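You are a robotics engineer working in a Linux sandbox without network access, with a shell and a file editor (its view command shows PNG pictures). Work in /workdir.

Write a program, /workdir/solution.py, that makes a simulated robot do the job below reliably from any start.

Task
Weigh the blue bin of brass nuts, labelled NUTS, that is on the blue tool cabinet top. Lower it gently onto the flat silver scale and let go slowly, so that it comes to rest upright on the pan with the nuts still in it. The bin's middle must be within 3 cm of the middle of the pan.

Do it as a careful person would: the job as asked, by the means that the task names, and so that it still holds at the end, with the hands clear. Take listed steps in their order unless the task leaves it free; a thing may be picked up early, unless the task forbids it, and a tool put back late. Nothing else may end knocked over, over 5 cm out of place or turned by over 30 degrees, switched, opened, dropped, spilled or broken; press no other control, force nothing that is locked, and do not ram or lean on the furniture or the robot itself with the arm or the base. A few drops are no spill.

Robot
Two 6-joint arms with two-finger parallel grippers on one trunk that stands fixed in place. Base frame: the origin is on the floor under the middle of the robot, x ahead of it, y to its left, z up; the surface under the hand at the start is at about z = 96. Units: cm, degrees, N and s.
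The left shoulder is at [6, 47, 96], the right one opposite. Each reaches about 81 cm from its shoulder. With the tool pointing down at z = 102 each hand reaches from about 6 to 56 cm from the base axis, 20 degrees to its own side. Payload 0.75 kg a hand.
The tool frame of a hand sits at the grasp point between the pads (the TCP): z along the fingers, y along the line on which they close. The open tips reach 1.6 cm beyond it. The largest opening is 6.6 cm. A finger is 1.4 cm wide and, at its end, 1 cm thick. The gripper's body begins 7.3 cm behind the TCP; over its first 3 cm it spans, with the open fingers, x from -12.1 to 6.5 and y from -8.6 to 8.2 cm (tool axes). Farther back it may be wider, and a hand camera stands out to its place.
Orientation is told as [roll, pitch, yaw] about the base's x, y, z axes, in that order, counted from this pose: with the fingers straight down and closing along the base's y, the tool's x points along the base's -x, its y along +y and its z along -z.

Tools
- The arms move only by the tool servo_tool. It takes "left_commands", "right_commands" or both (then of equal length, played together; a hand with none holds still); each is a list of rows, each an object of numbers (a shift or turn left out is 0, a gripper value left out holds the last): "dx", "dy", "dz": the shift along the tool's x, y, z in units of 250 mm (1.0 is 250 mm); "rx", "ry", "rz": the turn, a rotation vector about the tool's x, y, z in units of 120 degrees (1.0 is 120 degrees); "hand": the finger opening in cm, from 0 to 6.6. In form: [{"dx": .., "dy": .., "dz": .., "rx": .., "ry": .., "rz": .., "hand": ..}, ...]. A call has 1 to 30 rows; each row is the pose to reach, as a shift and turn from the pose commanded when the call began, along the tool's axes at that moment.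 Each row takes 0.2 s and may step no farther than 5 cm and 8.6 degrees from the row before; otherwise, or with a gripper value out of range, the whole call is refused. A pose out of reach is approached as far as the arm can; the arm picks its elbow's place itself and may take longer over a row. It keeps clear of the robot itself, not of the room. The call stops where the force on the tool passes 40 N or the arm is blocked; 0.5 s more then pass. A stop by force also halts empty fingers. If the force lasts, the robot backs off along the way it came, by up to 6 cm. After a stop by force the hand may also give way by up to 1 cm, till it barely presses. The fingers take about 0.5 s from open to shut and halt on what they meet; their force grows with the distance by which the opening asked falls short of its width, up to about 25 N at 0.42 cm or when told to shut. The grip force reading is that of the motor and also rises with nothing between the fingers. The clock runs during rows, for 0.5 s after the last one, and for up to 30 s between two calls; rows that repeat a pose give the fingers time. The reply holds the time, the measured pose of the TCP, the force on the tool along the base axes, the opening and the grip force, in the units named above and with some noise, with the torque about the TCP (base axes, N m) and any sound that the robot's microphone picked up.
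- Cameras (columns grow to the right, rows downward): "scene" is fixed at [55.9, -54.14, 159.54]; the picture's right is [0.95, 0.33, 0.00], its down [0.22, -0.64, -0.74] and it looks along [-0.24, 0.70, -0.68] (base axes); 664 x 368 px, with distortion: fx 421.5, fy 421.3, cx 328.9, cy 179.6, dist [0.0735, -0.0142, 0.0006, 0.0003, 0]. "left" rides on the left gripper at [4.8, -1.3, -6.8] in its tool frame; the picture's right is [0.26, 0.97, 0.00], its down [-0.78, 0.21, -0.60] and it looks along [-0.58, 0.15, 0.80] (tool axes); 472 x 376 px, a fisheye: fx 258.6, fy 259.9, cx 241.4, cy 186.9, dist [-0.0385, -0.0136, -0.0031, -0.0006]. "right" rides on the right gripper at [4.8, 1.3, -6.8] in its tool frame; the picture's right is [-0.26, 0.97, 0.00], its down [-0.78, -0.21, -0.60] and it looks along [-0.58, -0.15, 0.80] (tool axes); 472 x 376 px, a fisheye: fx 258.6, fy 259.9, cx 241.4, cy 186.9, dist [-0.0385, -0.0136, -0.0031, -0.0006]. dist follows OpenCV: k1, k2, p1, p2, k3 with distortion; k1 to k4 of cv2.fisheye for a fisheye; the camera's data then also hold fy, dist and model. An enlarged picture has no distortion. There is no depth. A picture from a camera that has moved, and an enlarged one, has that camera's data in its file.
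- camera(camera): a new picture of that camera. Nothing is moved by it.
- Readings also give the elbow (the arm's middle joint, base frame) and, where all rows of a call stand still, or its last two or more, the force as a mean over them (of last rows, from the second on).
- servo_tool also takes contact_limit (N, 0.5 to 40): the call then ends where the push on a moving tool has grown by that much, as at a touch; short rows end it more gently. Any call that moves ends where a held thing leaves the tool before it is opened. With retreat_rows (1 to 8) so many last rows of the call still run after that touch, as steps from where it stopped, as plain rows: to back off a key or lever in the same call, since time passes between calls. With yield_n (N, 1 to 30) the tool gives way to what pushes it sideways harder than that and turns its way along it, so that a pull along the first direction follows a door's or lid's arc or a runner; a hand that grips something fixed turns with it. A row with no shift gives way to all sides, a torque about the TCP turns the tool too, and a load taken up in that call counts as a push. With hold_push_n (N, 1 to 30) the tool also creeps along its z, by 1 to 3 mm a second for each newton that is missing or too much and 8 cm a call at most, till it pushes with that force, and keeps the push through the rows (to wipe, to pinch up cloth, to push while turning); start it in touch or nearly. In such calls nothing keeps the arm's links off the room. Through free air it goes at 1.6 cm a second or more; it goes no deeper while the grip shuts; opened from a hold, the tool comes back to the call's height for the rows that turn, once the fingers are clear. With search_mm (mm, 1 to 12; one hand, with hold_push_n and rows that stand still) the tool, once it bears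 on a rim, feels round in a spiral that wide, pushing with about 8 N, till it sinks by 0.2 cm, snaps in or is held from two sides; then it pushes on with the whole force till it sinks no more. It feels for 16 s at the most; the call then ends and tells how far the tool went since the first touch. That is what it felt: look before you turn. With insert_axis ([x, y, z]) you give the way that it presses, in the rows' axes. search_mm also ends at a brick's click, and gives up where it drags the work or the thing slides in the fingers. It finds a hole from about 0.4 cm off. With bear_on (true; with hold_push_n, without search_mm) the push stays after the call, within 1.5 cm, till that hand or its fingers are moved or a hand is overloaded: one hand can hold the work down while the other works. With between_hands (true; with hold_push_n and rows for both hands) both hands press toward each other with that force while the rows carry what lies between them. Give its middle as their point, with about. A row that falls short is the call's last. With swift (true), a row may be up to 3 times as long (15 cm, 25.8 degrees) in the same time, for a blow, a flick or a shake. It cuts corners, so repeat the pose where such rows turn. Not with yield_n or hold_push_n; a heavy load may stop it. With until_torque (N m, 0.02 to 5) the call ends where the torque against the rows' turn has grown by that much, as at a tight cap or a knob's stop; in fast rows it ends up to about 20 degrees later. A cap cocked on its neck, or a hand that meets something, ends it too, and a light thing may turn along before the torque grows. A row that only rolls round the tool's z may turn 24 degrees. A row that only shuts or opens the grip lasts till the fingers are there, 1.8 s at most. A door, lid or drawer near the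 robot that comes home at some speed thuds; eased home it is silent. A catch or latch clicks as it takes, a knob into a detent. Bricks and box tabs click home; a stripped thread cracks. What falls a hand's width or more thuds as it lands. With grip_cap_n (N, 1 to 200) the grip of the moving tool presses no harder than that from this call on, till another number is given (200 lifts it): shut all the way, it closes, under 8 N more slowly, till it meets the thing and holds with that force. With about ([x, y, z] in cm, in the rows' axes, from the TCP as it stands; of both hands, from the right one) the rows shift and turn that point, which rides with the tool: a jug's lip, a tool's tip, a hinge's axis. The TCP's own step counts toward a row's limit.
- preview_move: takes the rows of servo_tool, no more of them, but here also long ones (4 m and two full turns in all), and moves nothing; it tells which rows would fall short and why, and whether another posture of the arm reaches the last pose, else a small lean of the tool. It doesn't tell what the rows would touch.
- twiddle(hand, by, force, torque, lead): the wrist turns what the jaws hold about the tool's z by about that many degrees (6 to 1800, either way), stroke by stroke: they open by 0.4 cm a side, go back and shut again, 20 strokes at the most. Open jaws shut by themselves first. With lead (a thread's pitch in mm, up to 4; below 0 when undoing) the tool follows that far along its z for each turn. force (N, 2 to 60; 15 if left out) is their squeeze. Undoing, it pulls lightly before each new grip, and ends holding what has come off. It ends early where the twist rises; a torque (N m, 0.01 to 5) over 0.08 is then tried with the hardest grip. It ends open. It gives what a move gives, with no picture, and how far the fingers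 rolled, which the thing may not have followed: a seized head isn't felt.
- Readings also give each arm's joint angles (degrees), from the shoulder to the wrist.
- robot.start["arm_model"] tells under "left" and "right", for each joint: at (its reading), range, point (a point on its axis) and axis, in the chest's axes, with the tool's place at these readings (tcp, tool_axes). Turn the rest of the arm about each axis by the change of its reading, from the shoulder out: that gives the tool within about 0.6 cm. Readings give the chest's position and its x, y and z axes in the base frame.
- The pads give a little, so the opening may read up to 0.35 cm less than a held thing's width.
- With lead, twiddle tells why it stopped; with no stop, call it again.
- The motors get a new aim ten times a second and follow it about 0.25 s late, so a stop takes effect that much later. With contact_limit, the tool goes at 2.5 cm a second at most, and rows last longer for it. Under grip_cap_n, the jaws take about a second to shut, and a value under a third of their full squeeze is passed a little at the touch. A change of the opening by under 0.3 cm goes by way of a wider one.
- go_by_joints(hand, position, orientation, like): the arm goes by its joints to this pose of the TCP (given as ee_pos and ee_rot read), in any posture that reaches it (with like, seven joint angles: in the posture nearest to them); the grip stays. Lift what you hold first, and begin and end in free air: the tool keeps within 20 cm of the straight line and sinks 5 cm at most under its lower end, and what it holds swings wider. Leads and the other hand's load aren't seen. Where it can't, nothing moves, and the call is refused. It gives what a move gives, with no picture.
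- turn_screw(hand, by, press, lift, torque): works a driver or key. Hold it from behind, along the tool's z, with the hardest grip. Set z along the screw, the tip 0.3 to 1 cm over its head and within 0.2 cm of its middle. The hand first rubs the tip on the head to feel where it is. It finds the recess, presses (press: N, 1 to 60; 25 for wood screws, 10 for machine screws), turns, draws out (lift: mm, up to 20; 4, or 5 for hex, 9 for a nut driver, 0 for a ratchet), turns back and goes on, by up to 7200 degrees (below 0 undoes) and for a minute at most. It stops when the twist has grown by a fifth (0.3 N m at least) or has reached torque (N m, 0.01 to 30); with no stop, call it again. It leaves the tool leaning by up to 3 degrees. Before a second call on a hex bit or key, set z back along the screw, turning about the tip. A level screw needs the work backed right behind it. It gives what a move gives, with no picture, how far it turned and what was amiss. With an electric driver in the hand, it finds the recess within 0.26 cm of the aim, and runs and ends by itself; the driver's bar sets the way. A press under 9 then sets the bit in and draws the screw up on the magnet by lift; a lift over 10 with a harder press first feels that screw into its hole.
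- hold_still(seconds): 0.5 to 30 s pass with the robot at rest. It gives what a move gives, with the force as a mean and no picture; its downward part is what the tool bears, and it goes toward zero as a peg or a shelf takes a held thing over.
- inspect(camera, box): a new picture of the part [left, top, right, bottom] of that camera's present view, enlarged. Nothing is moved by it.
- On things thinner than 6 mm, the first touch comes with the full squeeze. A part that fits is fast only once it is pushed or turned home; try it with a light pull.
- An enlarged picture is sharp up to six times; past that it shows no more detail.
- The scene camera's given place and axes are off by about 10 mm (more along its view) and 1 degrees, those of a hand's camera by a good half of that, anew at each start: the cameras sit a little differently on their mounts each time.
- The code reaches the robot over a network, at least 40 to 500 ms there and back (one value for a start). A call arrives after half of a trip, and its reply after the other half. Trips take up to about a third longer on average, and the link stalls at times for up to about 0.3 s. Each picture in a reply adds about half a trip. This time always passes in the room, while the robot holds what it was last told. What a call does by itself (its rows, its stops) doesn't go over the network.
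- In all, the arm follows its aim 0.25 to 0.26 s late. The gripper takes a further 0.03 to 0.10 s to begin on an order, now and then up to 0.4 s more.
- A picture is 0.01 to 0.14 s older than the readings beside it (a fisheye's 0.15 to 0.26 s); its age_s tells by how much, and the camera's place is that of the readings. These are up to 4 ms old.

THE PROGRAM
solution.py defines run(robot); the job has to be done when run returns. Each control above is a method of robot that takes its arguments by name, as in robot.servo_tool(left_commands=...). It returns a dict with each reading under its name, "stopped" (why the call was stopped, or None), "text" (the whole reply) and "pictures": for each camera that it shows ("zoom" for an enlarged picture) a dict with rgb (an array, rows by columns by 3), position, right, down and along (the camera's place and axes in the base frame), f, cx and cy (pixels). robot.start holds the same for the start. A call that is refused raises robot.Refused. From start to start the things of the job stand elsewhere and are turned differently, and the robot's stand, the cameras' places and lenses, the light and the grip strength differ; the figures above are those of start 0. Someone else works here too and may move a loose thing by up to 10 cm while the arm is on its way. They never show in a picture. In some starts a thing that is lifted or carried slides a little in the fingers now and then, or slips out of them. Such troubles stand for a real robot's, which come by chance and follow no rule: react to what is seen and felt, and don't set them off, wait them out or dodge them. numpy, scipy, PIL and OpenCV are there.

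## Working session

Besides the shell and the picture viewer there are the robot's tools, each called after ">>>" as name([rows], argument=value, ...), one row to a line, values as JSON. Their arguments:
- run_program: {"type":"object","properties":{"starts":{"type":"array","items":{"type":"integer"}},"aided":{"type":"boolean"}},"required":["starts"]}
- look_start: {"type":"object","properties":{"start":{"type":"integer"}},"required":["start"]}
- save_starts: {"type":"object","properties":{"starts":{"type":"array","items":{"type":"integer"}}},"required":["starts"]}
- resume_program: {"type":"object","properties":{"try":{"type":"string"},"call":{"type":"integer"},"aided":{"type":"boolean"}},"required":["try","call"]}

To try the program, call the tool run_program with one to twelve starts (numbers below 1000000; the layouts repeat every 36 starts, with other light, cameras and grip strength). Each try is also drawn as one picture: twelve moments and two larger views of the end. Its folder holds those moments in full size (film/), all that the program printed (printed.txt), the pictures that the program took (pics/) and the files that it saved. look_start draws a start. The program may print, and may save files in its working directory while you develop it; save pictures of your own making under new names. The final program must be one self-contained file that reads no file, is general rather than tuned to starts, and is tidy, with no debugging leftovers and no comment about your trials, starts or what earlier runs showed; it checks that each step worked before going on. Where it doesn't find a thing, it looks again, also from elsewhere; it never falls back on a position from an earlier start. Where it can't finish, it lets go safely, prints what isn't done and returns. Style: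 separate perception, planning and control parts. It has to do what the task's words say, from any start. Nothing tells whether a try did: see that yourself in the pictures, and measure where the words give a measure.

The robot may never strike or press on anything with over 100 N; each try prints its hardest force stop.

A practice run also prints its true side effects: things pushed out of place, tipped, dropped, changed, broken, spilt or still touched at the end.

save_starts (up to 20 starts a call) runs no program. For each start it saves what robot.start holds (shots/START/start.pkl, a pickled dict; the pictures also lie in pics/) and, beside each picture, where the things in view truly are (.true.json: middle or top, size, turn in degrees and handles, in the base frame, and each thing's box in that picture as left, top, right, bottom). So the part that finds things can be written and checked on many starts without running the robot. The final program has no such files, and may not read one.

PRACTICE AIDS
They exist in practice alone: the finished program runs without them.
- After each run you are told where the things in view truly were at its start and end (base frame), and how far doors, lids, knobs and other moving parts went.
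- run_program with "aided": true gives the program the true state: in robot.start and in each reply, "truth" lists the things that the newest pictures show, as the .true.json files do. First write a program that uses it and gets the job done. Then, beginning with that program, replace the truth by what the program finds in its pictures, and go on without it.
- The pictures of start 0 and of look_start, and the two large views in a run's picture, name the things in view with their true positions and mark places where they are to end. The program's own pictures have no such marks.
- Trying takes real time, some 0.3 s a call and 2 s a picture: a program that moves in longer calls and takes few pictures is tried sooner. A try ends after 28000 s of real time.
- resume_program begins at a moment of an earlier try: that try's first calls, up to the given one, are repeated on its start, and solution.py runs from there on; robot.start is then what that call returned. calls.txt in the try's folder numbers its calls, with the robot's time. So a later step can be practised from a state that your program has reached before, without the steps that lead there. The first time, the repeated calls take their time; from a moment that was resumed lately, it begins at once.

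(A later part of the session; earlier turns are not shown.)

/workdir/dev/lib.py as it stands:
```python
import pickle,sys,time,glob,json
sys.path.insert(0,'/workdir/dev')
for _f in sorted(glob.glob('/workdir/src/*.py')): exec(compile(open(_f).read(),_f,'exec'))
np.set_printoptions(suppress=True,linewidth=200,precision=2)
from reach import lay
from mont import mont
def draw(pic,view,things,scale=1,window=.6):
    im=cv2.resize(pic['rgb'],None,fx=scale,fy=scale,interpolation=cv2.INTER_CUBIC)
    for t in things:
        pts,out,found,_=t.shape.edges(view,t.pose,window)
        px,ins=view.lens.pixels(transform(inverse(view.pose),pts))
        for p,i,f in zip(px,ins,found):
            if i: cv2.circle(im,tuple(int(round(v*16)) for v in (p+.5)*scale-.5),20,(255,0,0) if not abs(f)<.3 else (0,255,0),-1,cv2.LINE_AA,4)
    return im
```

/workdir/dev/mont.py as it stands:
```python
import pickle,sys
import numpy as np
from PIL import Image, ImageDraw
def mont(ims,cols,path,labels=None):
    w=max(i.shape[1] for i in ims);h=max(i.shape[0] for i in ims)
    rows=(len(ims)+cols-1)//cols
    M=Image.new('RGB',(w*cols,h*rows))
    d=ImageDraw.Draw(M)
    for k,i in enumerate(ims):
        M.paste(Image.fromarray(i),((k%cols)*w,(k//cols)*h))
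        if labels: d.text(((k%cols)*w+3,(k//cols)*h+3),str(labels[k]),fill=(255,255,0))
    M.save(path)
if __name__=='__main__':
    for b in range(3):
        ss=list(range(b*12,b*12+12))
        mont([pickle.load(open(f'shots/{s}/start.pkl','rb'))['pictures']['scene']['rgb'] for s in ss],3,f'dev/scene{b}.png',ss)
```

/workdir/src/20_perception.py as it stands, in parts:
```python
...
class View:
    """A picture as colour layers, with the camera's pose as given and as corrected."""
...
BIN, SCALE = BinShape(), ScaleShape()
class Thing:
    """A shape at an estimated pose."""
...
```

```bash
cd /workdir && wc -l src/*; cat runs/010_start0/log.txt | cut -c1-260
```

```text
  112 src/10_head.py
  317 src/20_perception.py
  180 src/30_planning.py
  275 src/40_control.py
  884 total
== survey
#0 survey ok=True 3.6s bin [38.59 17.81 96.  ] [-0.   0.   0.4] scale [ 41.58 -15.17] 0.3 sup [0.93 0.2  0.85] [1.   1.   0.34] ERR [-0.03  0.09  0.01] 0.1 0.0 pan ([41.8, -14.4, 97.8], 0)
  9.4 l n24 [33.43, 29.46, 127.96] [-0.3, -25.3, -76.6] w 6.63 0.0 T ([39.0, 18.5, 100.4], 0, 0, 96.0) 
  14.8 r n23 [29.09, -29.26, 127.86] [1.3, -27.5, 68.5] w 6.59 0.2 T ([39.0, 18.5, 100.4], 0, 0, 96.0) 
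#1 survey ok=True 3.9s bin [42.22 13.77 96.  ] [ -0.    0.  -90.3] scale [ 41.09 -15.16] 0.5 sup [0.37 0.33 0.39] [0.69 0.93 1.  ] ERR [ 4.2  -3.98  0.01] -90.8 0.0 pan ([41.8, -14.4, 97.8], 0)
== grasp left tilt 39 goal [ 41.47 -13.66  97.8 ] [ -0.    0.  -13.5]
  25.8 l n24 [42.26, 1.82, 109.36] [0.0, -37.7, -0.8] w 6.63 0.1 T ([39.0, 18.5, 100.4], 0, 0, 96.0) 
#2 follow ok=True 0.6s bin [42.22 14.35 95.15] [-0.9 -4.6 89.8] scale [ 41.09 -15.16] 0.5 sup [0.23 0.42] [0.93 1.  ] ERR [ 4.13 -3.75 -0.86] 89.3 4.7 pan ([41.8, -14.4, 97.8], 0)
  30.0 l n10 [42.34, 1.87, 100.92] [1.8, -38.2, -0.7] w 6.63 0.0 T ([39.0, 18.5, 100.4], 0, 0, 96.0) 
  31.6 l n4 [42.12, 2.12, 102.34] [0.1, -39.2, -0.2] w 6.63 0.0 T ([39.0, 18.5, 100.4], 0, 0, 96.0) 
#3 follow ok=True 0.7s bin [42.21 15.32 94.81] [ 4.4 -1.7 96.2] scale [ 41.09 -15.16] 0.5 sup [0.17 0.28] [0.86 1.  ] ERR [ 4.55 -2.52 -1.2 ] 95.7 4.7 pan ([41.8, -14.4, 97.8], 0)
!! grasp: the bin has been moved
== let_go
== withdraw
  35.1 l n5 [42.11, 2.2, 104.48] [0.5, -39.3, -0.7] w 6.63 0.1 T ([39.0, 18.5, 100.4], 0, 0, 96.0) 
  37.5 l n8 [41.9, 2.32, 111.32] [-2.4, -40.0, 1.0] w 6.63 0.0 T ([39.0, 18.5, 100.4], 0, 0, 96.0) 
  39.1 l n4 [42.17, 2.08, 109.66] [-0.3, -39.3, 0.2] w 6.63 0.0 T ([39.0, 18.5, 100.4], 0, 0, 96.0) 
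== survey
  44.7 l n24 [33.67, 29.52, 127.38] [0.6, -25.1, -77.0] w 6.63 0.0 T ([39.0, 18.5, 100.4], 0, 0, 96.0) 
#4 survey ok=True 4.1s bin [42.33 13.57 96.06] [ 0.4 -0.9 90.4] scale [ 41.09 -15.16] 0.5 sup [0.37 0.28 0.38] [0.69 0.93 1.  ] ERR [ 4.34 -4.25  0.06] 89.9 1.0 pan ([41.8, -14.4, 97.8], 0)
== grasp left tilt 15 goal [41.09  3.84 96.  ] [0. 0. 0.]
  57.2 l n30 [42.24, 24.86, 109.66] [0.8, -14.5, -179.5] w 6.63 0.1 T ([39.0, 18.5, 100.4], 0, 0, 96.0) 
  58.2 l n1 [42.28, 24.86, 109.55] [0.8, -14.6, -179.6] w 6.63 0.1 T ([39.0, 18.5, 100.4], 0, 0, 96.0) 
#5 follow ok=True 0.6s bin [42.14 14.38 95.2 ] [ -0.8   3.9 -89.7] scale [ 41.09 -15.16] 0.5 sup [0.34 0.39] [0.93 1.  ] ERR [ 4.19 -3.66 -0.8 ] -90.2 4.0 pan ([41.8, -14.4, 97.8], 0)
  62.7 l n11 [42.54, 24.78, 101.6] [-0.6, -16.0, -179.7] w 6.63 0.0 T ([39.0, 18.5, 100.4], 0, 0, 96.0) 
  64.2 l n3 [42.33, 25.18, 102.21] [-0.2, -15.3, -179.8] w 6.63 0.0 T ([39.0, 18.5, 100.4], 0, 0, 96.0) 
#6 follow ok=True 0.6s bin [42.13 14.05 95.35] [ -0.2   4.2 -90.8] scale [ 41.09 -15.16] 0.5 sup [0.32 0.3 ] [0.93 1.  ] ERR [ 4.12 -4.02 -0.66] -91.3 4.3 pan ([41.8, -14.4, 97.8], 0)
!! grasp: the bin has been moved
== let_go
== withdraw
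  67.5 l n5 [42.19, 25.28, 104.33] [-0.3, -15.4, -179.7] w 6.63 0.0 T ([39.0, 18.5, 100.4], 0, 0, 96.0) 
  69.9 l n8 [42.09, 25.46, 110.52] [0.7, -13.6, 179.9] w 6.63 0.1 T ([39.0, 18.5, 100.4], 0, 0, 96.0) 
  71.3 l n3 [42.36, 25.19, 109.3] [-0.3, -15.3, -179.9] w 6.63 0.1 T ([39.0, 18.5, 100.4], 0, 0, 96.0) 
== survey
  78.1 l n30 [34.39, 29.0, 126.88] [-2.6, -24.4, -75.7] w 6.63 0.1 T ([39.0, 18.5, 100.4], 0, 0, 96.0) 
  79.1 l n1 [34.37, 29.0, 126.92] [-2.6, -24.4, -75.7] w 6.63 0.1 T ([39.0, 18.5, 100.4], 0, 0, 96.0) 
#7 survey ok=True 2.9s bin [42.33 13.59 96.08] [ -0.2   0.5 -89.7] scale [ 41.09 -15.16] 0.5 sup [0.38 0.28 0.38] [0.77 0.93 1.  ] ERR [ 4.32 -4.2   0.08] -90.2 0.6 pan ([41.8, -14.4, 97.8], 0)
== grasp left tilt 15 goal [41.09  3.84 96.  ] [0. 0. 0.]
  90.3 l n30 [41.55, 25.2, 110.53] [2.5, -15.0, 179.6] w 6.63 0.1 T ([39.0, 18.5, 100.4], 0, 0, 96.0) 
  91.2 l n1 [41.54, 25.17, 110.51] [2.5, -15.0, 179.6] w 6.63 0.2 T ([39.0, 18.5, 100.4], 0, 0, 96.0) 
  92.4 l n2 [42.05, 25.26, 109.31] [0.0, -15.4, -179.7] w 6.63 0.1 T ([39.0, 18.5, 100.4], 0, 0, 96.0) 
#8 follow ok=True 0.6s bin [42.2  14.46 95.15] [ -0.9   3.8 -89.5] scale [ 41.09 -15.16] 0.5 sup [0.34 0.37] [0.93 1.  ] ERR [ 4.25 -3.58 -0.86] -90.0 4.0 pan ([41.8, -14.4, 97.8], 0)
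!! grasp: the bin has been moved
== let_go
== withdraw
  95.7 l n5 [42.24, 25.2, 111.62] [-0.2, -15.0, -180.0] w 6.63 0.1 T ([39.0, 18.5, 100.4], 0, 0, 96.0) 
  97.1 l n7 [42.08, 25.23, 112.01] [-0.1, -15.3, 179.9] w 6.63 0.0 T ([39.0, 18.5, 100.4], 0, 0, 96.0) 
  98.7 l n6 [41.15, 25.66, 112.78] [0.0, -15.6, -179.8] w 6.63 0.1 T ([39.0, 18.5, 100.4], 0, 0, 96.0) 
== survey
  105.5 l n30 [33.13, 29.67, 127.23] [-1.3, -24.5, -76.2] w 6.63 0.1 T ([39.0, 18.5, 100.4], 0, 0, 96.0) 
  106.5 l n1 [33.12, 29.67, 127.27] [-1.2, -24.6, -76.3] w 6.63 0.0 T ([39.0, 18.5, 100.4], 0, 0, 96.0) 
#9 survey ok=True 2.8s bin [38.02 17.72 96.08] [-1.4  0.7  0.6] scale [ 41.09 -15.16] 0.5 sup [0.8  0.29 0.97] [0.89 0.93 1.  ] ERR [0.09 0.12 0.08] 0.0 1.6 pan ([41.8, -14.4, 97.8], 0)
== grasp left tilt 39 goal [ 41.47 -13.66  97.8 ] [ -0.    0.  -13.5]
  113.9 l n12 [26.29, 17.44, 109.87] [1.4, -38.9, -90.0] w 6.63 0.1 T ([39.0, 18.5, 100.4], 0, 0, 96.0) 
#10 follow ok=True 0.7s bin [37.88 18.6  95.38] [-0.4 -0.3 -0.7] scale [ 41.09 -15.16] 0.5 sup [0.48 0.96] [0.93 1.  ] ERR [-0.12  0.92 -0.61] -1.2 0.5 pan ([41.8, -14.4, 97.8], 0)
  118.4 l n11 [26.22, 17.5, 103.37] [1.3, -39.6, -90.5] w 6.63 0.0 T ([39.0, 18.5, 100.4], 0, 0, 96.0) 
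  119.8 l n3 [26.51, 17.64, 102.44] [-0.1, -39.2, -89.3] w 6.63 0.1 T ([39.0, 18.5, 100.4], 0, 0, 96.0) 
#11 follow ok=True 0.4s bin [37.84 18.56 95.4 ] [-0.5 -0.1 -0.2] scale [ 41.09 -15.16] 0.5 sup [0.49 0.94] [0.93 1.  ] ERR [-0.15  0.89 -0.59] -0.7 0.6 pan ([41.8, -14.4, 97.8], 0)
== pinch
  126.7 l n20 [26.7, 17.74, 102.32] [0.5, -39.2, -90.1] w 0.35 25.2 T ([38.3, 18.3, 100.4], -1, 0, 96.0) 
#12 follow ok=True 0.5s bin [36.95 18.21 95.5 ] [-0.6  0.9 -0.3] scale [ 41.09 -15.16] 0.5 sup [0.49 0.78] [0.93 1.  ] ERR [-0.26  0.76 -0.49] 1.2 1.1 pan ([41.8, -14.4, 97.8], 0)
== convey
  130.1 l n6 [27.02, 17.08, 104.16] [1.7, -36.9, -88.8] w 0.28 24.6 T ([38.4, 18.3, 101.8], 2, 3, 96.7) 
  131.7 l n4 [27.27, 16.97, 105.9] [5.2, -38.4, -92.4] w 0.28 25.2 T ([38.8, 17.9, 104.1], 0, 1, 99.5) 
#13 follow ok=True 0.5s bin [37.66 17.87 99.22] [ 1.9 -1.   0.2] scale [ 41.09 -15.16] 0.5 sup [0.47 0.82] [0.93 1.  ] ERR [-0.31  0.62 -0.58] -0.4 1.1 pan ([41.8, -14.4, 97.8], 0)
  134.6 l n3 [27.77, 17.0, 106.87] [4.6, -40.2, -91.5] w 0.28 24.6 T ([39.3, 18.0, 105.0], 1, 1, 100.4) 
#14 follow ok=True 0.4s bin [38.29 17.94 99.99] [ 0.7 -0.3  1. ] scale [ 41.09 -15.16] 0.5 sup [0.44 0.79] [0.93 1.  ] ERR [-0.02  0.68 -0.61] -0.6 -0.3 pan ([41.8, -14.4, 97.8], 0)
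  137.9 l n6 [30.82, 17.04, 107.53] [5.5, -41.6, -92.6] w 0.28 25.3 T ([42.4, 17.9, 105.8], 0, 3, 100.9) 
  139.2 l n3 [31.02, 16.93, 107.01] [4.4, -41.4, -92.0] w 0.28 25.4 T ([42.6, 17.7, 105.1], 0, 2, 100.4) 
#15 follow ok=True 0.4s bin [ 41.68  17.46 100.17] [-0.9 -1.2 -1.1] scale [ 41.09 -15.16] 0.5 sup [0.44 0.88] [0.93 1.  ] ERR [-0.01  0.59 -0.52] -1.6 -0.5 pan ([41.8, -14.4, 97.8], 0)
  143.1 l n9 [31.02, 11.12, 106.74] [2.3, -40.1, -91.6] w 0.28 25.3 T ([42.5, 11.8, 104.5], -1, 2, 99.7) 
#16 follow ok=True 0.4s bin [41.59 11.7  99.44] [ 0.3 -0.3 -3.1] scale [ 41.09 -15.16] 0.5 sup [0.53 0.86] [0.93 1.  ] ERR [ 0.02  0.63 -0.66] -2.6 -1.6 pan ([41.8, -14.4, 97.8], 0)
  147.2 l n10 [31.15, 5.12, 107.51] [3.4, -40.6, -94.4] w 0.0 17.4 T ([42.1, 10.5, 100.4], 4, 0, 96.0) ['stopped in row 10 (left hand): the held thing left the tool; the commanded pose is now the measured one']
!! convey: the left arm was stopped (stopped in row 10 (left hand): the held thing left the tool; the commanded pose is now the measured one)
== let_go
== release
  153.8 l n26 [31.13, 5.11, 107.51] [3.4, -40.6, -94.4] w 6.61 0.0 T ([42.1, 10.5, 100.4], 4, 0, 96.0) 
== withdraw
  155.6 l n5 [31.13, 5.24, 109.06] [2.3, -40.2, -93.4] w 6.61 0.1 T ([42.1, 10.5, 100.4], 4, 0, 96.0) 
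  158.2 l n9 [31.09, 5.33, 114.99] [3.7, -40.7, -94.8] w 6.61 0.0 T ([42.1, 10.5, 100.4], 4, 0, 96.0) 
== survey
  161.8 l n14 [33.35, 29.18, 128.33] [0.5, -25.6, -77.0] w 6.61 0.0 T ([42.1, 10.5, 100.4], 4, 0, 96.0) 
#17 survey ok=True 3.1s bin [41.27  9.97 95.88] [-0.7  0.9  5.1] scale [ 41.09 -15.16] 0.5 sup [0.96 0.53 0.99] [0.53 0.93 1.  ] ERR [ 0.17  0.29 -0.12] 0.5 1.2 pan ([41.8, -14.4, 97.8], 0)
== grasp right tilt 33 goal [ 41.47 -13.66  97.8 ] [ -0.    0.  -13.5]
  171.3 r n21 [29.83, 9.15, 109.62] [-0.8, -32.6, 95.3] w 6.59 0.0 T ([42.1, 10.5, 100.4], 4, 0, 96.0) 
#18 follow ok=True 0.6s bin [41.28  9.95 95.87] [-0.6  0.7  5. ] scale [ 41.09 -15.16] 0.5 sup [0.94 0.93] [0.54 1.  ] ERR [ 0.18  0.27 -0.12] 0.5 1.0 pan ([41.8, -14.4, 97.8], 0)
  175.9 r n11 [29.58, 9.3, 100.25] [1.3, -30.9, 94.8] w 6.59 0.0 T ([42.1, 10.5, 100.4], 4, 0, 96.0) 
  177.4 r n4 [29.81, 8.99, 102.43] [0.4, -33.2, 94.6] w 6.59 0.1 T ([42.1, 10.5, 100.4], 4, 0, 96.0) 
#19 follow ok=True 0.7s bin [41.26  9.93 95.9 ] [-0.7  1.   5.3] scale [ 41.09 -15.16] 0.5 sup [0.93 0.9 ] [0.34 1.  ] ERR [ 0.17  0.25 -0.1 ] 0.7 1.2 pan ([41.8, -14.4, 97.8], 0)
== pinch
  183.9 r n20 [29.95, 8.86, 102.94] [-0.1, -33.3, 95.1] w 0.23 24.8 T ([41.0, 10.3, 100.4], 3, 0, 96.0) 
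#20 follow ok=True 0.7s bin [40.13  9.66 95.92] [-0.1  0.9  4.5] scale [ 41.09 -15.16] 0.5 sup [0.93 0.88] [0.34 1.  ] ERR [ 0.13  0.25 -0.08] 0.9 0.9 pan ([41.8, -14.4, 97.8], 0)
== convey
  187.5 r n6 [30.52, 8.88, 106.72] [-4.2, -34.1, 97.2] w 0.23 24.9 T ([41.7, 10.1, 104.8], 2, 3, 99.7) 
  188.7 r n2 [30.65, 8.8, 106.68] [-5.1, -33.7, 98.0] w 0.23 25.3 T ([41.8, 10.1, 104.9], 3, 3, 99.8) 
  189.9 r n2 [30.63, 8.98, 106.22] [-5.0, -33.1, 98.8] w 0.23 24.6 T ([41.8, 10.4, 104.5], 3, 3, 99.4) 
#21 follow ok=True 0.7s bin [41.33  9.82 99.88] [ 0.  -2.3  4.3] scale [ 41.09 -15.16] 0.5 sup [0.86 0.81] [0.39 1.  ] ERR [ 0.29  0.16 -0.22] 0.7 -0.7 pan ([41.8, -14.4, 97.8], 0)
  193.9 r n8 [30.88, 4.58, 104.45] [-0.8, -31.5, 93.1] w 0.23 25.3 T ([42.0, 5.3, 102.0], 0, 2, 97.3) 
  195.6 r n4 [30.97, 3.96, 106.52] [-2.2, -33.3, 93.4] w 0.23 24.8 T ([42.2, 4.6, 104.3], 0, 1, 99.7) 
#22 follow ok=True 0.7s bin [41.47  4.01 99.76] [0.1 0.7 0.9] scale [ 41.09 -15.16] 0.5 sup [0.92 0.89] [0.16 1.  ] ERR [ 0.21  0.16 -0.14] 0.3 -0.3 pan ([41.8, -14.4, 97.8], 0)
  199.6 r n8 [30.79, -0.94, 106.97] [-3.2, -33.2, 89.2] w 0.23 25.2 T ([42.0, -1.2, 105.1], -4, 2, 100.2) 
#23 follow ok=True 0.7s bin [ 41.43  -1.8  100.54] [-1.4 -0.7 -3.4] scale [ 41.09 -15.16] 0.5 sup [0.93 0.88] [0.18 0.88] ERR [ 0.21  0.27 -0.16] 0.1 -0.5 pan ([41.8, -14.4, 97.8], 0)
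  203.7 r n8 [30.95, -6.23, 106.78] [-2.4, -35.0, 82.9] w 0.23 24.9 T ([42.0, -7.5, 104.8], -10, 3, 99.8) 
#24 follow ok=True 0.7s bin [ 41.4   -8.1  100.18] [-0.5 -0.  -8.9] scale [ 41.09 -15.16] 0.5 sup [0.65 0.9 ] [0.19 0.55] ERR [ 0.18  0.19 -0.22] 0.6 -2.5 pan ([41.8, -14.4, 97.8], 0)
  207.7 r n8 [31.12, -10.98, 106.62] [-2.4, -35.5, 78.4] w 0.23 25.1 T ([42.1, -13.2, 104.7], -14, 3, 99.6) 
#25 follow ok=True 0.7s bin [ 41.65 -14.03 100.3 ] [  1.3   0.5 -12.2] scale [ 41.09 -15.16] 0.5 sup [0.8  0.77] [0.55 0.42] ERR [ 0.29 -0.18  0.01] 1.3 -1.6 pan ([41.8, -14.4, 97.8], 0)
== set_down
  210.7 r n3 [30.92, -10.61, 106.59] [-3.0, -35.7, 77.5] w 0.23 24.5 T ([41.8, -13.0, 104.8], -15, 4, 99.6) 
  212.1 r n3 [31.01, -10.39, 105.69] [-2.0, -34.6, 76.5] w 0.23 24.6 T ([41.9, -12.9, 103.7], -16, 2, 98.8) 
  213.3 r n2 [31.06, -10.26, 105.38] [-1.8, -34.0, 76.8] w 0.23 24.6 T ([41.9, -12.7, 103.4], -15, 2, 98.6) 
#26 follow ok=True 0.7s bin [ 41.28 -13.64  99.02] [ -0.6   1.1 -13.7] scale [ 41.09 -15.16] 0.5 sup [0.63 0.76] [0.47 0.43] ERR [ 0.19 -0.15  0.02] 0.8 -0.8 pan ([41.8, -14.4, 97.8], 0)
== touch_down
  216.7 r n5 [31.14, -10.1, 105.33] [-1.9, -34.2, 77.0] w 0.23 25.3 T ([42.0, -12.6, 103.4], -15, 2, 98.6) 
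  218.4 r n5 [31.14, -10.13, 104.97] [-1.9, -34.2, 77.0] w 0.23 25.0 T ([42.0, -12.6, 103.0], -15, 2, 98.2) 
  220.2 r n5 [31.08, -10.17, 104.57] [-1.9, -34.2, 77.1] w 0.23 25.4 T ([41.9, -12.6, 102.6], -15, 2, 97.8) 
  222.0 r n5 [31.13, -10.14, 104.54] [-2.1, -34.3, 76.9] w 0.23 24.9 T ([42.0, -12.6, 102.6], -15, 2, 97.8) 
  223.8 r n5 [31.19, -10.02, 104.37] [-2.3, -34.9, 76.9] w 0.24 24.9 T ([42.0, -12.5, 102.4], -15, 1, 97.8) 
  225.6 r n5 [31.18, -10.03, 104.37] [-2.5, -35.3, 77.1] w 0.23 25.5 T ([42.0, -12.5, 102.5], -15, 1, 97.8) 
  227.6 r n5 [31.19, -10.02, 104.36] [-2.7, -35.7, 77.3] w 0.23 25.4 T ([42.0, -12.5, 102.5], -15, 2, 97.8) 
  229.4 r n5 [31.2, -10.01, 104.35] [-3.0, -36.2, 77.3] w 0.23 25.3 T ([42.0, -12.5, 102.5], -15, 2, 97.8) 
#27 follow ok=True 0.7s bin [ 41.33 -13.4   98.01] [ -1.9  -0.7 -14.3] scale [ 41.09 -15.16] 0.5 sup [0.54 0.83] [0.35 0.39] ERR [ 0.04  0.02 -0.09] 0.2 0.1 pan ([41.8, -14.4, 97.8], 0)
  232.6 r n4 [31.29, -10.57, 104.47] [-0.4, -36.6, 77.3] w 0.23 24.9 T ([42.1, -12.8, 102.2], -14, 0, 97.8) 
  234.0 r n3 [31.43, -10.72, 104.47] [-0.2, -36.6, 77.0] w 0.23 25.0 T ([42.2, -13.0, 102.2], -14, 0, 97.8) 
  235.4 r n3 [31.45, -10.91, 104.74] [0.4, -36.6, 75.5] w 0.23 25.1 T ([42.2, -13.4, 102.3], -15, 1, 97.8) 
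  236.9 r n3 [31.53, -10.79, 105.5] [0.1, -37.6, 75.5] w 0.23 25.8 T ([42.3, -13.4, 103.1], -16, 1, 98.4) 
  238.1 r n2 [31.47, -10.76, 105.84] [-0.7, -38.1, 76.7] w 0.23 25.1 T ([42.3, -13.2, 103.5], -15, 2, 98.9) 
#28 follow ok=True 0.6s bin [ 41.58 -13.94  99.2 ] [ -0.    2.  -12.5] scale [ 41.09 -15.16] 0.5 sup [0.69 0.79] [0.51 0.38] ERR [ 0.15 -0.12  0.01] 2.0 0.0 pan ([41.8, -14.4, 97.8], 0)
== touch_down
  241.3 r n5 [31.53, -10.59, 106.07] [-1.3, -38.8, 77.4] w 0.23 24.6 T ([42.3, -12.9, 103.8], -14, 2, 99.1) 
  243.2 r n5 [31.49, -10.67, 105.64] [-1.2, -38.7, 77.2] w 0.23 24.7 T ([42.3, -13.0, 103.4], -15, 2, 98.7) 
  244.9 r n5 [31.43, -10.75, 105.47] [-1.0, -38.6, 76.8] w 0.23 24.9 T ([42.2, -13.2, 103.2], -15, 2, 98.5) 
  246.8 r n5 [31.39, -10.75, 105.33] [-1.0, -38.7, 77.0] w 0.23 25.1 T ([42.2, -13.1, 103.0], -15, 2, 98.3) 
  248.6 r n5 [31.35, -10.77, 105.0] [-1.0, -38.8, 77.0] w 0.23 25.3 T ([42.1, -13.1, 102.7], -15, 2, 98.0) 
  250.3 r n5 [31.37, -10.84, 104.89] [-1.2, -38.8, 77.2] w 0.23 25.1 T ([42.1, -13.2, 102.6], -14, 2, 97.9) 
  252.1 r n5 [31.37, -10.78, 104.82] [-1.3, -39.1, 77.4] w 0.23 25.4 T ([42.2, -13.1, 102.6], -14, 2, 97.8) 
  253.9 r n5 [31.42, -10.75, 104.73] [-1.4, -39.5, 77.4] w 0.23 24.7 T ([42.2, -13.1, 102.5], -14, 2, 97.8) 
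#29 follow ok=True 0.8s bin [ 41.45 -13.86  97.98] [  0.3   1.3 -13.3] scale [ 41.09 -15.16] 0.5 sup [0.62 0.74] [0.38 0.38] ERR [ 0.06 -0.04 -0.11] 0.2 -0.7 pan ([41.8, -14.4, 97.8], 0)
== release
  262.1 r n26 [31.45, -10.85, 104.45] [-2.1, -39.3, 77.8] w 6.62 0.0 T ([42.3, -13.1, 102.2], -15, 0, 97.8) 
== withdraw
  263.8 r n5 [31.49, -10.88, 105.87] [-1.5, -38.3, 77.6] w 6.62 0.1 T ([42.3, -13.1, 102.2], -15, 0, 97.8) 
  266.4 r n9 [31.61, -10.68, 111.09] [-1.9, -39.1, 78.0] w 6.62 0.0 T ([42.3, -13.1, 102.2], -15, 0, 97.8) 
== survey
  269.9 r n13 [28.25, -29.61, 129.66] [-1.1, -29.6, 69.4] w 6.62 0.2 T ([42.3, -13.1, 102.2], -15, 0, 97.8) 
#30 survey ok=True 3.2s bin [ 41.61 -13.82  97.81] [ -1.6   0.9 -13.2] scale [ 41.09 -15.16] 0.5 sup [0.87 0.71 0.85] [0.34 0.42 0.38] ERR [0.13 0.14 0.01] 1.3 1.8 pan ([41.8, -14.4, 97.8], 0)
real 626s
```

```bash
cd /workdir && cat > dev/ov.py <<'E'
exec(open('/workdir/dev/lib.py').read())
R=pickle.load(open(f'runs/{sys.argv[1]}/rec.pkl','rb')); ims=[];lab=[]
for k in map(int,sys.argv[2:]):
    r=R[k]
    for (c,pic),P in zip(r['pics'],r['poses']):
        v=View(c,pic); v.pose=P
        T=[Thing(BIN,r['bin']),Thing(SCALE,r['scale'])] if r['bin'] is not None else []
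        im=draw(pic,v,T,1.4 if c!='scene' else 1); ims.append(im[:400,:664]); lab.append(f'{k} {c}')
mont(ims,3,'dev/m.png',lab)
E
python3 dev/ov.py 010_start0 1 30 10 16 26 29 27;  grep -v '^  ' runs/010_start13/log.txt | cut -c1-230; grep -v '^  ' runs/010_start9/log.txt | cut -c1-230
```

```text
== survey
#0 survey ok=True 2.9s bin [50.79 19.86 96.  ] [-0.   0.  -0.3] scale [52.22 -9.91] -0.4 sup [0.95 0.18 0.11] [0.95 1.   0.  ] ERR [ 0.09 -0.14  0.  ] 0.1 0.0 pan ([51.8, -10.1, 97.8], 0)
#1 survey ok=True 4.1s bin [50.1 20.1 96. ] [-0.   0.  -0.7] scale [51.47 -9.53] -0.2 sup [0.76 0.57 1.  ] [0.76 1.   0.84] ERR [ 0.2  -0.28 -0.01] -0.4 0.0 pan ([51.8, -10.1, 97.8], 0)
== grasp left tilt 48 goal [51.88 -8.03 97.8 ] [  0.    0.  -14.2]
#2 follow ok=True 0.4s bin [49.87 20.   96.05] [-2.5  0.9 -0.6] scale [51.47 -9.53] -0.2 sup [0.84 0.81] [1.   0.93] ERR [ 0.04 -0.19  0.04] -0.4 2.7 pan ([51.8, -10.1, 97.8], 0)
#3 follow ok=True 0.6s bin [49.85 20.   96.05] [-2.7  0.8 -0.6] scale [51.47 -9.53] -0.2 sup [0.8  0.71] [1. 1.] ERR [ 0.01 -0.18  0.04] -0.4 2.8 pan ([51.8, -10.1, 97.8], 0)
== pinch
#4 follow ok=True 0.5s bin [49.42 18.96 96.04] [-2.9  0.6 -6.2] scale [51.47 -9.53] -0.2 sup [0.8  0.74] [1. 1.] ERR [-0.01 -0.1   0.03] 0.1 2.9 pan ([51.8, -10.1, 97.8], 0)
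== convey
#5 follow ok=True 0.6s bin [49.68 21.14 98.18] [0.4 2.3 4.6] scale [51.47 -9.53] -0.2 sup [0.79 0.79] [1. 1.] ERR [ 0.05 -0.16 -0.13] -0.2 -0.7 pan ([51.8, -10.1, 97.8], 0)
#6 follow ok=True 0.6s bin [50.17 20.24 99.74] [ 0.6  0.3 -0.7] scale [51.47 -9.53] -0.2 sup [0.72 0.76] [1.   0.92] ERR [ 0.09 -0.18 -0.17] -0.4 -1.4 pan ([51.8, -10.1, 97.8], 0)
#7 follow ok=True 0.4s bin [51.81 20.02 99.5 ] [ 0.1  0.1 -0.7] scale [51.47 -9.53] -0.2 sup [0.76 0.79] [1.   0.95] ERR [ 0.12 -0.26 -0.2 ] -0.5 -1.9 pan ([51.8, -10.1, 97.8], 0)
#8 follow ok=True 0.8s bin [51.9  13.33 99.66] [ 0.2 -0.6 -4.1] scale [51.47 -9.53] -0.2 sup [0.82 0.74] [1.   0.74] ERR [ 0.09 -0.15 -0.15] -0.9 -1.4 pan ([51.8, -10.1, 97.8], 0)
#9 follow ok=True 0.5s bin [51.92  6.2  99.74] [-0.2  0.  -7.3] scale [51.47 -9.53] -0.2 sup [0.88 0.79] [1.   0.65] ERR [ 0.08 -0.16 -0.06] -1.1 -1.8 pan ([51.8, -10.1, 97.8], 0)
#10 follow ok=True 0.7s bin [51.84 -0.77 99.87] [  1.4   0.9 -11.1] scale [51.47 -9.53] -0.2 sup [0.78 0.81] [0.66 0.46] ERR [-0.02  0.04  0.17] -0.8 -0.3 pan ([51.8, -10.1, 97.8], 0)
#11 follow ok=True 0.5s bin [51.95 -7.9  99.56] [ -0.    0.2 -13.5] scale [51.47 -9.53] -0.2 sup [0.7  0.83] [0.58 0.53] ERR [-0.01  0.13  0.15] -1.2 -0.8 pan ([51.8, -10.1, 97.8], 0)
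== set_down
#12 follow ok=True 0.7s bin [51.79 -8.22 99.01] [  0.6   1.1 -14.8] scale [51.47 -9.53] -0.2 sup [0.73 0.82] [0.55 0.53] ERR [-0.02  0.05  0.21] -0.6 0.2 pan ([51.8, -10.1, 97.8], 0)
== touch_down
#13 follow ok=True 0.6s bin [51.9  -8.45 98.04] [ -0.5   0.1 -14.2] scale [51.47 -9.53] -0.2 sup [0.74 0.81] [0.55 0.46] ERR [0.04 0.01 0.14] 0.1 -0.5 pan ([51.8, -10.1, 97.8], 0)
== release
== withdraw
== survey
#14 survey ok=True 2.4s bin [51.93 -8.41 97.88] [ -0.7   0.8 -13.8] scale [51.47 -9.53] -0.2 sup [0.63 0.8  0.8 ] [0.49 0.54 0.34] ERR [0.22 0.05 0.08] 0.4 1.0 pan ([51.8, -10.1, 97.8], 0)
real 250s
== survey
#0 survey ok=False 3.9s
#1 survey ok=True 3.8s bin [43.4   5.77 96.  ] [-0.  0.  0.] scale [ 41.36 -30.12] -0.2 sup [1.   0.86 1.  ] [0.77 0.43 0.77] ERR [ 0.12 -0.1   0.01] 0.2 0.0 pan ([41.8, -31.1, 97.8], 0)
== survey
#2 survey ok=True 3.3s bin [43.29  5.84 96.03] [-0.   0.5 -0.2] scale [ 41.36 -30.12] -0.2 sup [1.   0.83 1.  ] [0.74 0.68 0.57] ERR [ 0.04 -0.03  0.04] 0.0 0.5 pan ([41.8, -31.1, 97.8], 0)
== grasp right tilt 27 goal [ 41.76 -28.62  97.8 ] [  0.   -0.  -14.2]
#3 follow ok=True 0.7s bin [43.33  5.81 95.95] [ 0.4  0.2 -0. ] scale [ 41.36 -30.12] -0.2 sup [0.88 0.98] [0.53 0.23] ERR [ 0.07 -0.1  -0.05] 0.2 0.4 pan ([41.8, -31.1, 97.8], 0)
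#4 follow ok=True 0.6s bin [43.36  5.77 95.92] [0.4 0.1 0. ] scale [ 41.36 -30.12] -0.2 sup [0.74 0.97] [0.49 0.24] ERR [ 0.08 -0.13 -0.07] 0.2 0.4 pan ([41.8, -31.1, 97.8], 0)
== pinch
#5 follow ok=True 0.6s bin [42.81  5.81 96.01] [0.3 0.5 0.3] scale [ 41.36 -30.12] -0.2 sup [0.77 0.89] [0.5  0.24] ERR [ 0.06 -0.09  0.01] 0.5 0.6 pan ([41.8, -31.1, 97.8], 0)
== convey
#6 follow ok=True 0.6s bin [42.17  5.63 97.37] [-0.2  4.2 -0.9] scale [ 41.36 -30.12] -0.2 sup [0.88 0.88] [0.45 0.2 ] ERR [ 0.01 -0.04 -0.04] 0.3 0.2 pan ([41.8, -31.1, 97.8], 0)
#7 follow ok=True 0.4s bin [43.32  5.74 99.46] [-0.6  0.5 -0.9] scale [ 41.36 -30.12] -0.2 sup [0.85 0.84] [0.36 0.3 ] ERR [-0.02  0.01 -0.04] 0.3 0.8 pan ([41.8, -31.1, 97.8], 0)
#8 follow ok=True 0.4s bin [41.72  5.98 99.73] [ 0.2  0.  -0.2] scale [ 41.36 -30.12] -0.2 sup [0.87 0.85] [0.27 0.24] ERR [0.04 0.09 0.03] -0.0 0.2 pan ([41.8, -31.1, 97.8], 0)
#9 follow ok=True 0.7s bin [41.7  -1.1  99.78] [ 0.4 -0.1 -3.4] scale [ 41.36 -30.12] -0.2 sup [0.86 0.83] [0.32 0.15] ERR [ 0.03 -0.01 -0.01] -0.2 -0.6 pan ([41.8, -31.1, 97.8], 0)
#10 follow ok=True 0.8s bin [41.82 -7.92 99.95] [ 0.3  0.5 -6.4] scale [ 41.36 -30.12] -0.2 sup [0.89 0.9 ] [0.32 0.11] ERR [ 0.02 -0.02 -0.05] -0.2 -0.4 pan ([41.8, -31.1, 97.8], 0)
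#11 follow ok=True 0.7s bin [ 41.59 -14.82 100.16] [ 0.5 -0.3 -8.5] scale [ 41.36 -30.12] -0.2 sup [0.84 0.74] [0.23 0.  ] ERR [ 0.05 -0.02 -0.04] -0.3 -0.4 pan ([41.8, -31.1, 97.8], 0)
#12 follow ok=True 0.6s bin [ 41.79 -21.72 100.18] [  1.3  -0.4 -11.3] scale [ 41.36 -30.12] -0.2 sup [0.74 0.68] [0.23 0.  ] ERR [ 0.06 -0.09 -0.11] -0.1 -0.6 pan ([41.8, -31.1, 97.8], 0)
#13 follow ok=True 0.6s bin [ 42.49 -29.45  99.71] [  0.6  -0.5 -13.2] scale [ 41.36 -30.12] -0.2 sup [0.69 0.56] [0.53 0.31] ERR [ 0.58 -1.06 -0.59] 1.0 -0.2 pan ([41.8, -31.1, 97.8], 0)
== set_down
#14 follow ok=True 0.5s bin [ 41.49 -28.69  99.1 ] [ -0.1   1.5 -14.9] scale [ 41.36 -30.12] -0.2 sup [0.7  0.58] [0.49 0.28] ERR [ 0.54 -1.09 -0.6 ] 0.3 0.5 pan ([41.8, -31.1, 97.8], 0)
== touch_down
#15 follow ok=True 0.4s bin [ 41.49 -27.92  97.5 ] [  0.1   0.2 -15.5] scale [ 41.36 -30.12] -0.2 sup [0.72 0.59] [0.27 0.08] ERR [ 0.24 -0.41 -0.3 ] -0.3 0.2 pan ([41.8, -31.1, 97.8], 0)
== release
== withdraw
== survey
#16 survey ok=False 2.2s bin [ 41.49 -27.92  97.5 ] [  0.1   0.2 -15.5] scale [ 41.36 -30.12] -0.2 sup [0.81 0.16 0.6 ] [0.3  0.11 0.08] ERR [ 0.34 -0.41 -0.3 ] -0.3 0.2 pan ([41.8, -31.1, 97.8], 0)
#17 survey ok=True 3.6s bin [ 41.68 -28.22  97.32] [ -0.   -0.1 -16. ] scale [ 41.36 -30.12] -0.2 sup [0.48 0.48 0.86] [0.26 0.   0.36] ERR [ 0.51 -0.69 -0.47] -0.8 0.1 pan ([41.8, -31.1, 97.8], 0)
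real 302s
```

View /workdir/dev/m.png

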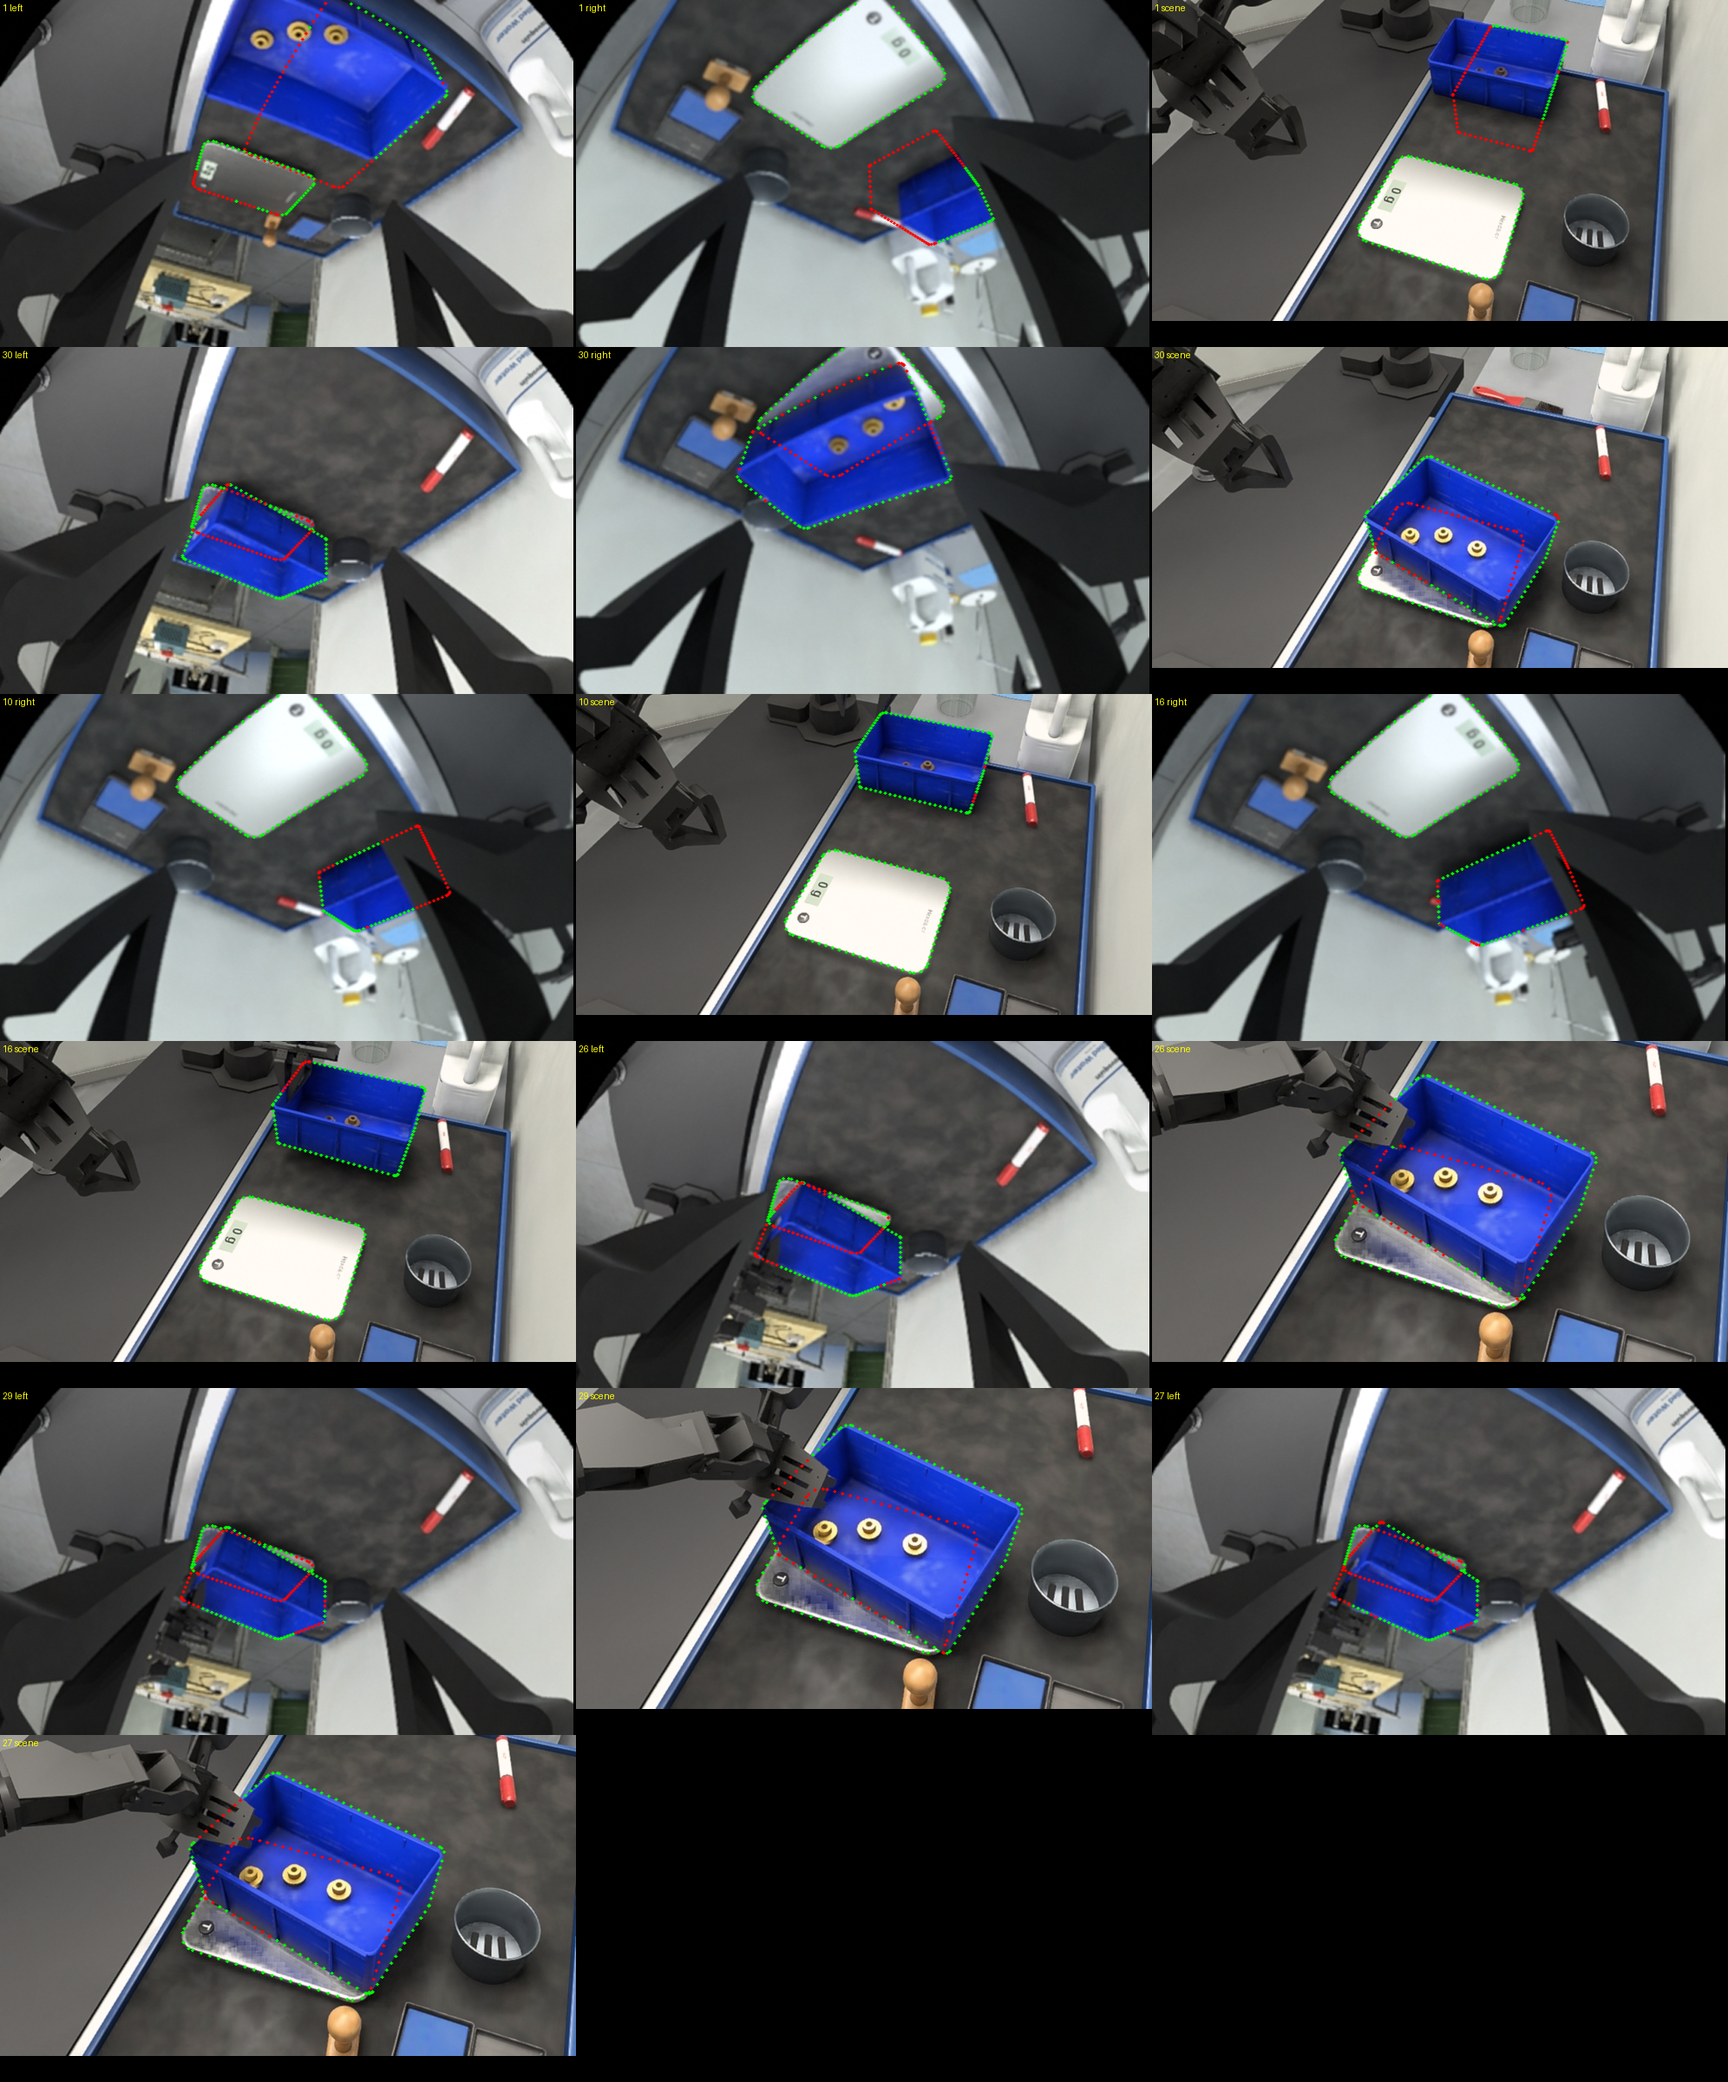

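```bash
cd /workdir && python3 dev/ov.py 010_start9 2 16 12 13 14
```

```text
(no output)
```

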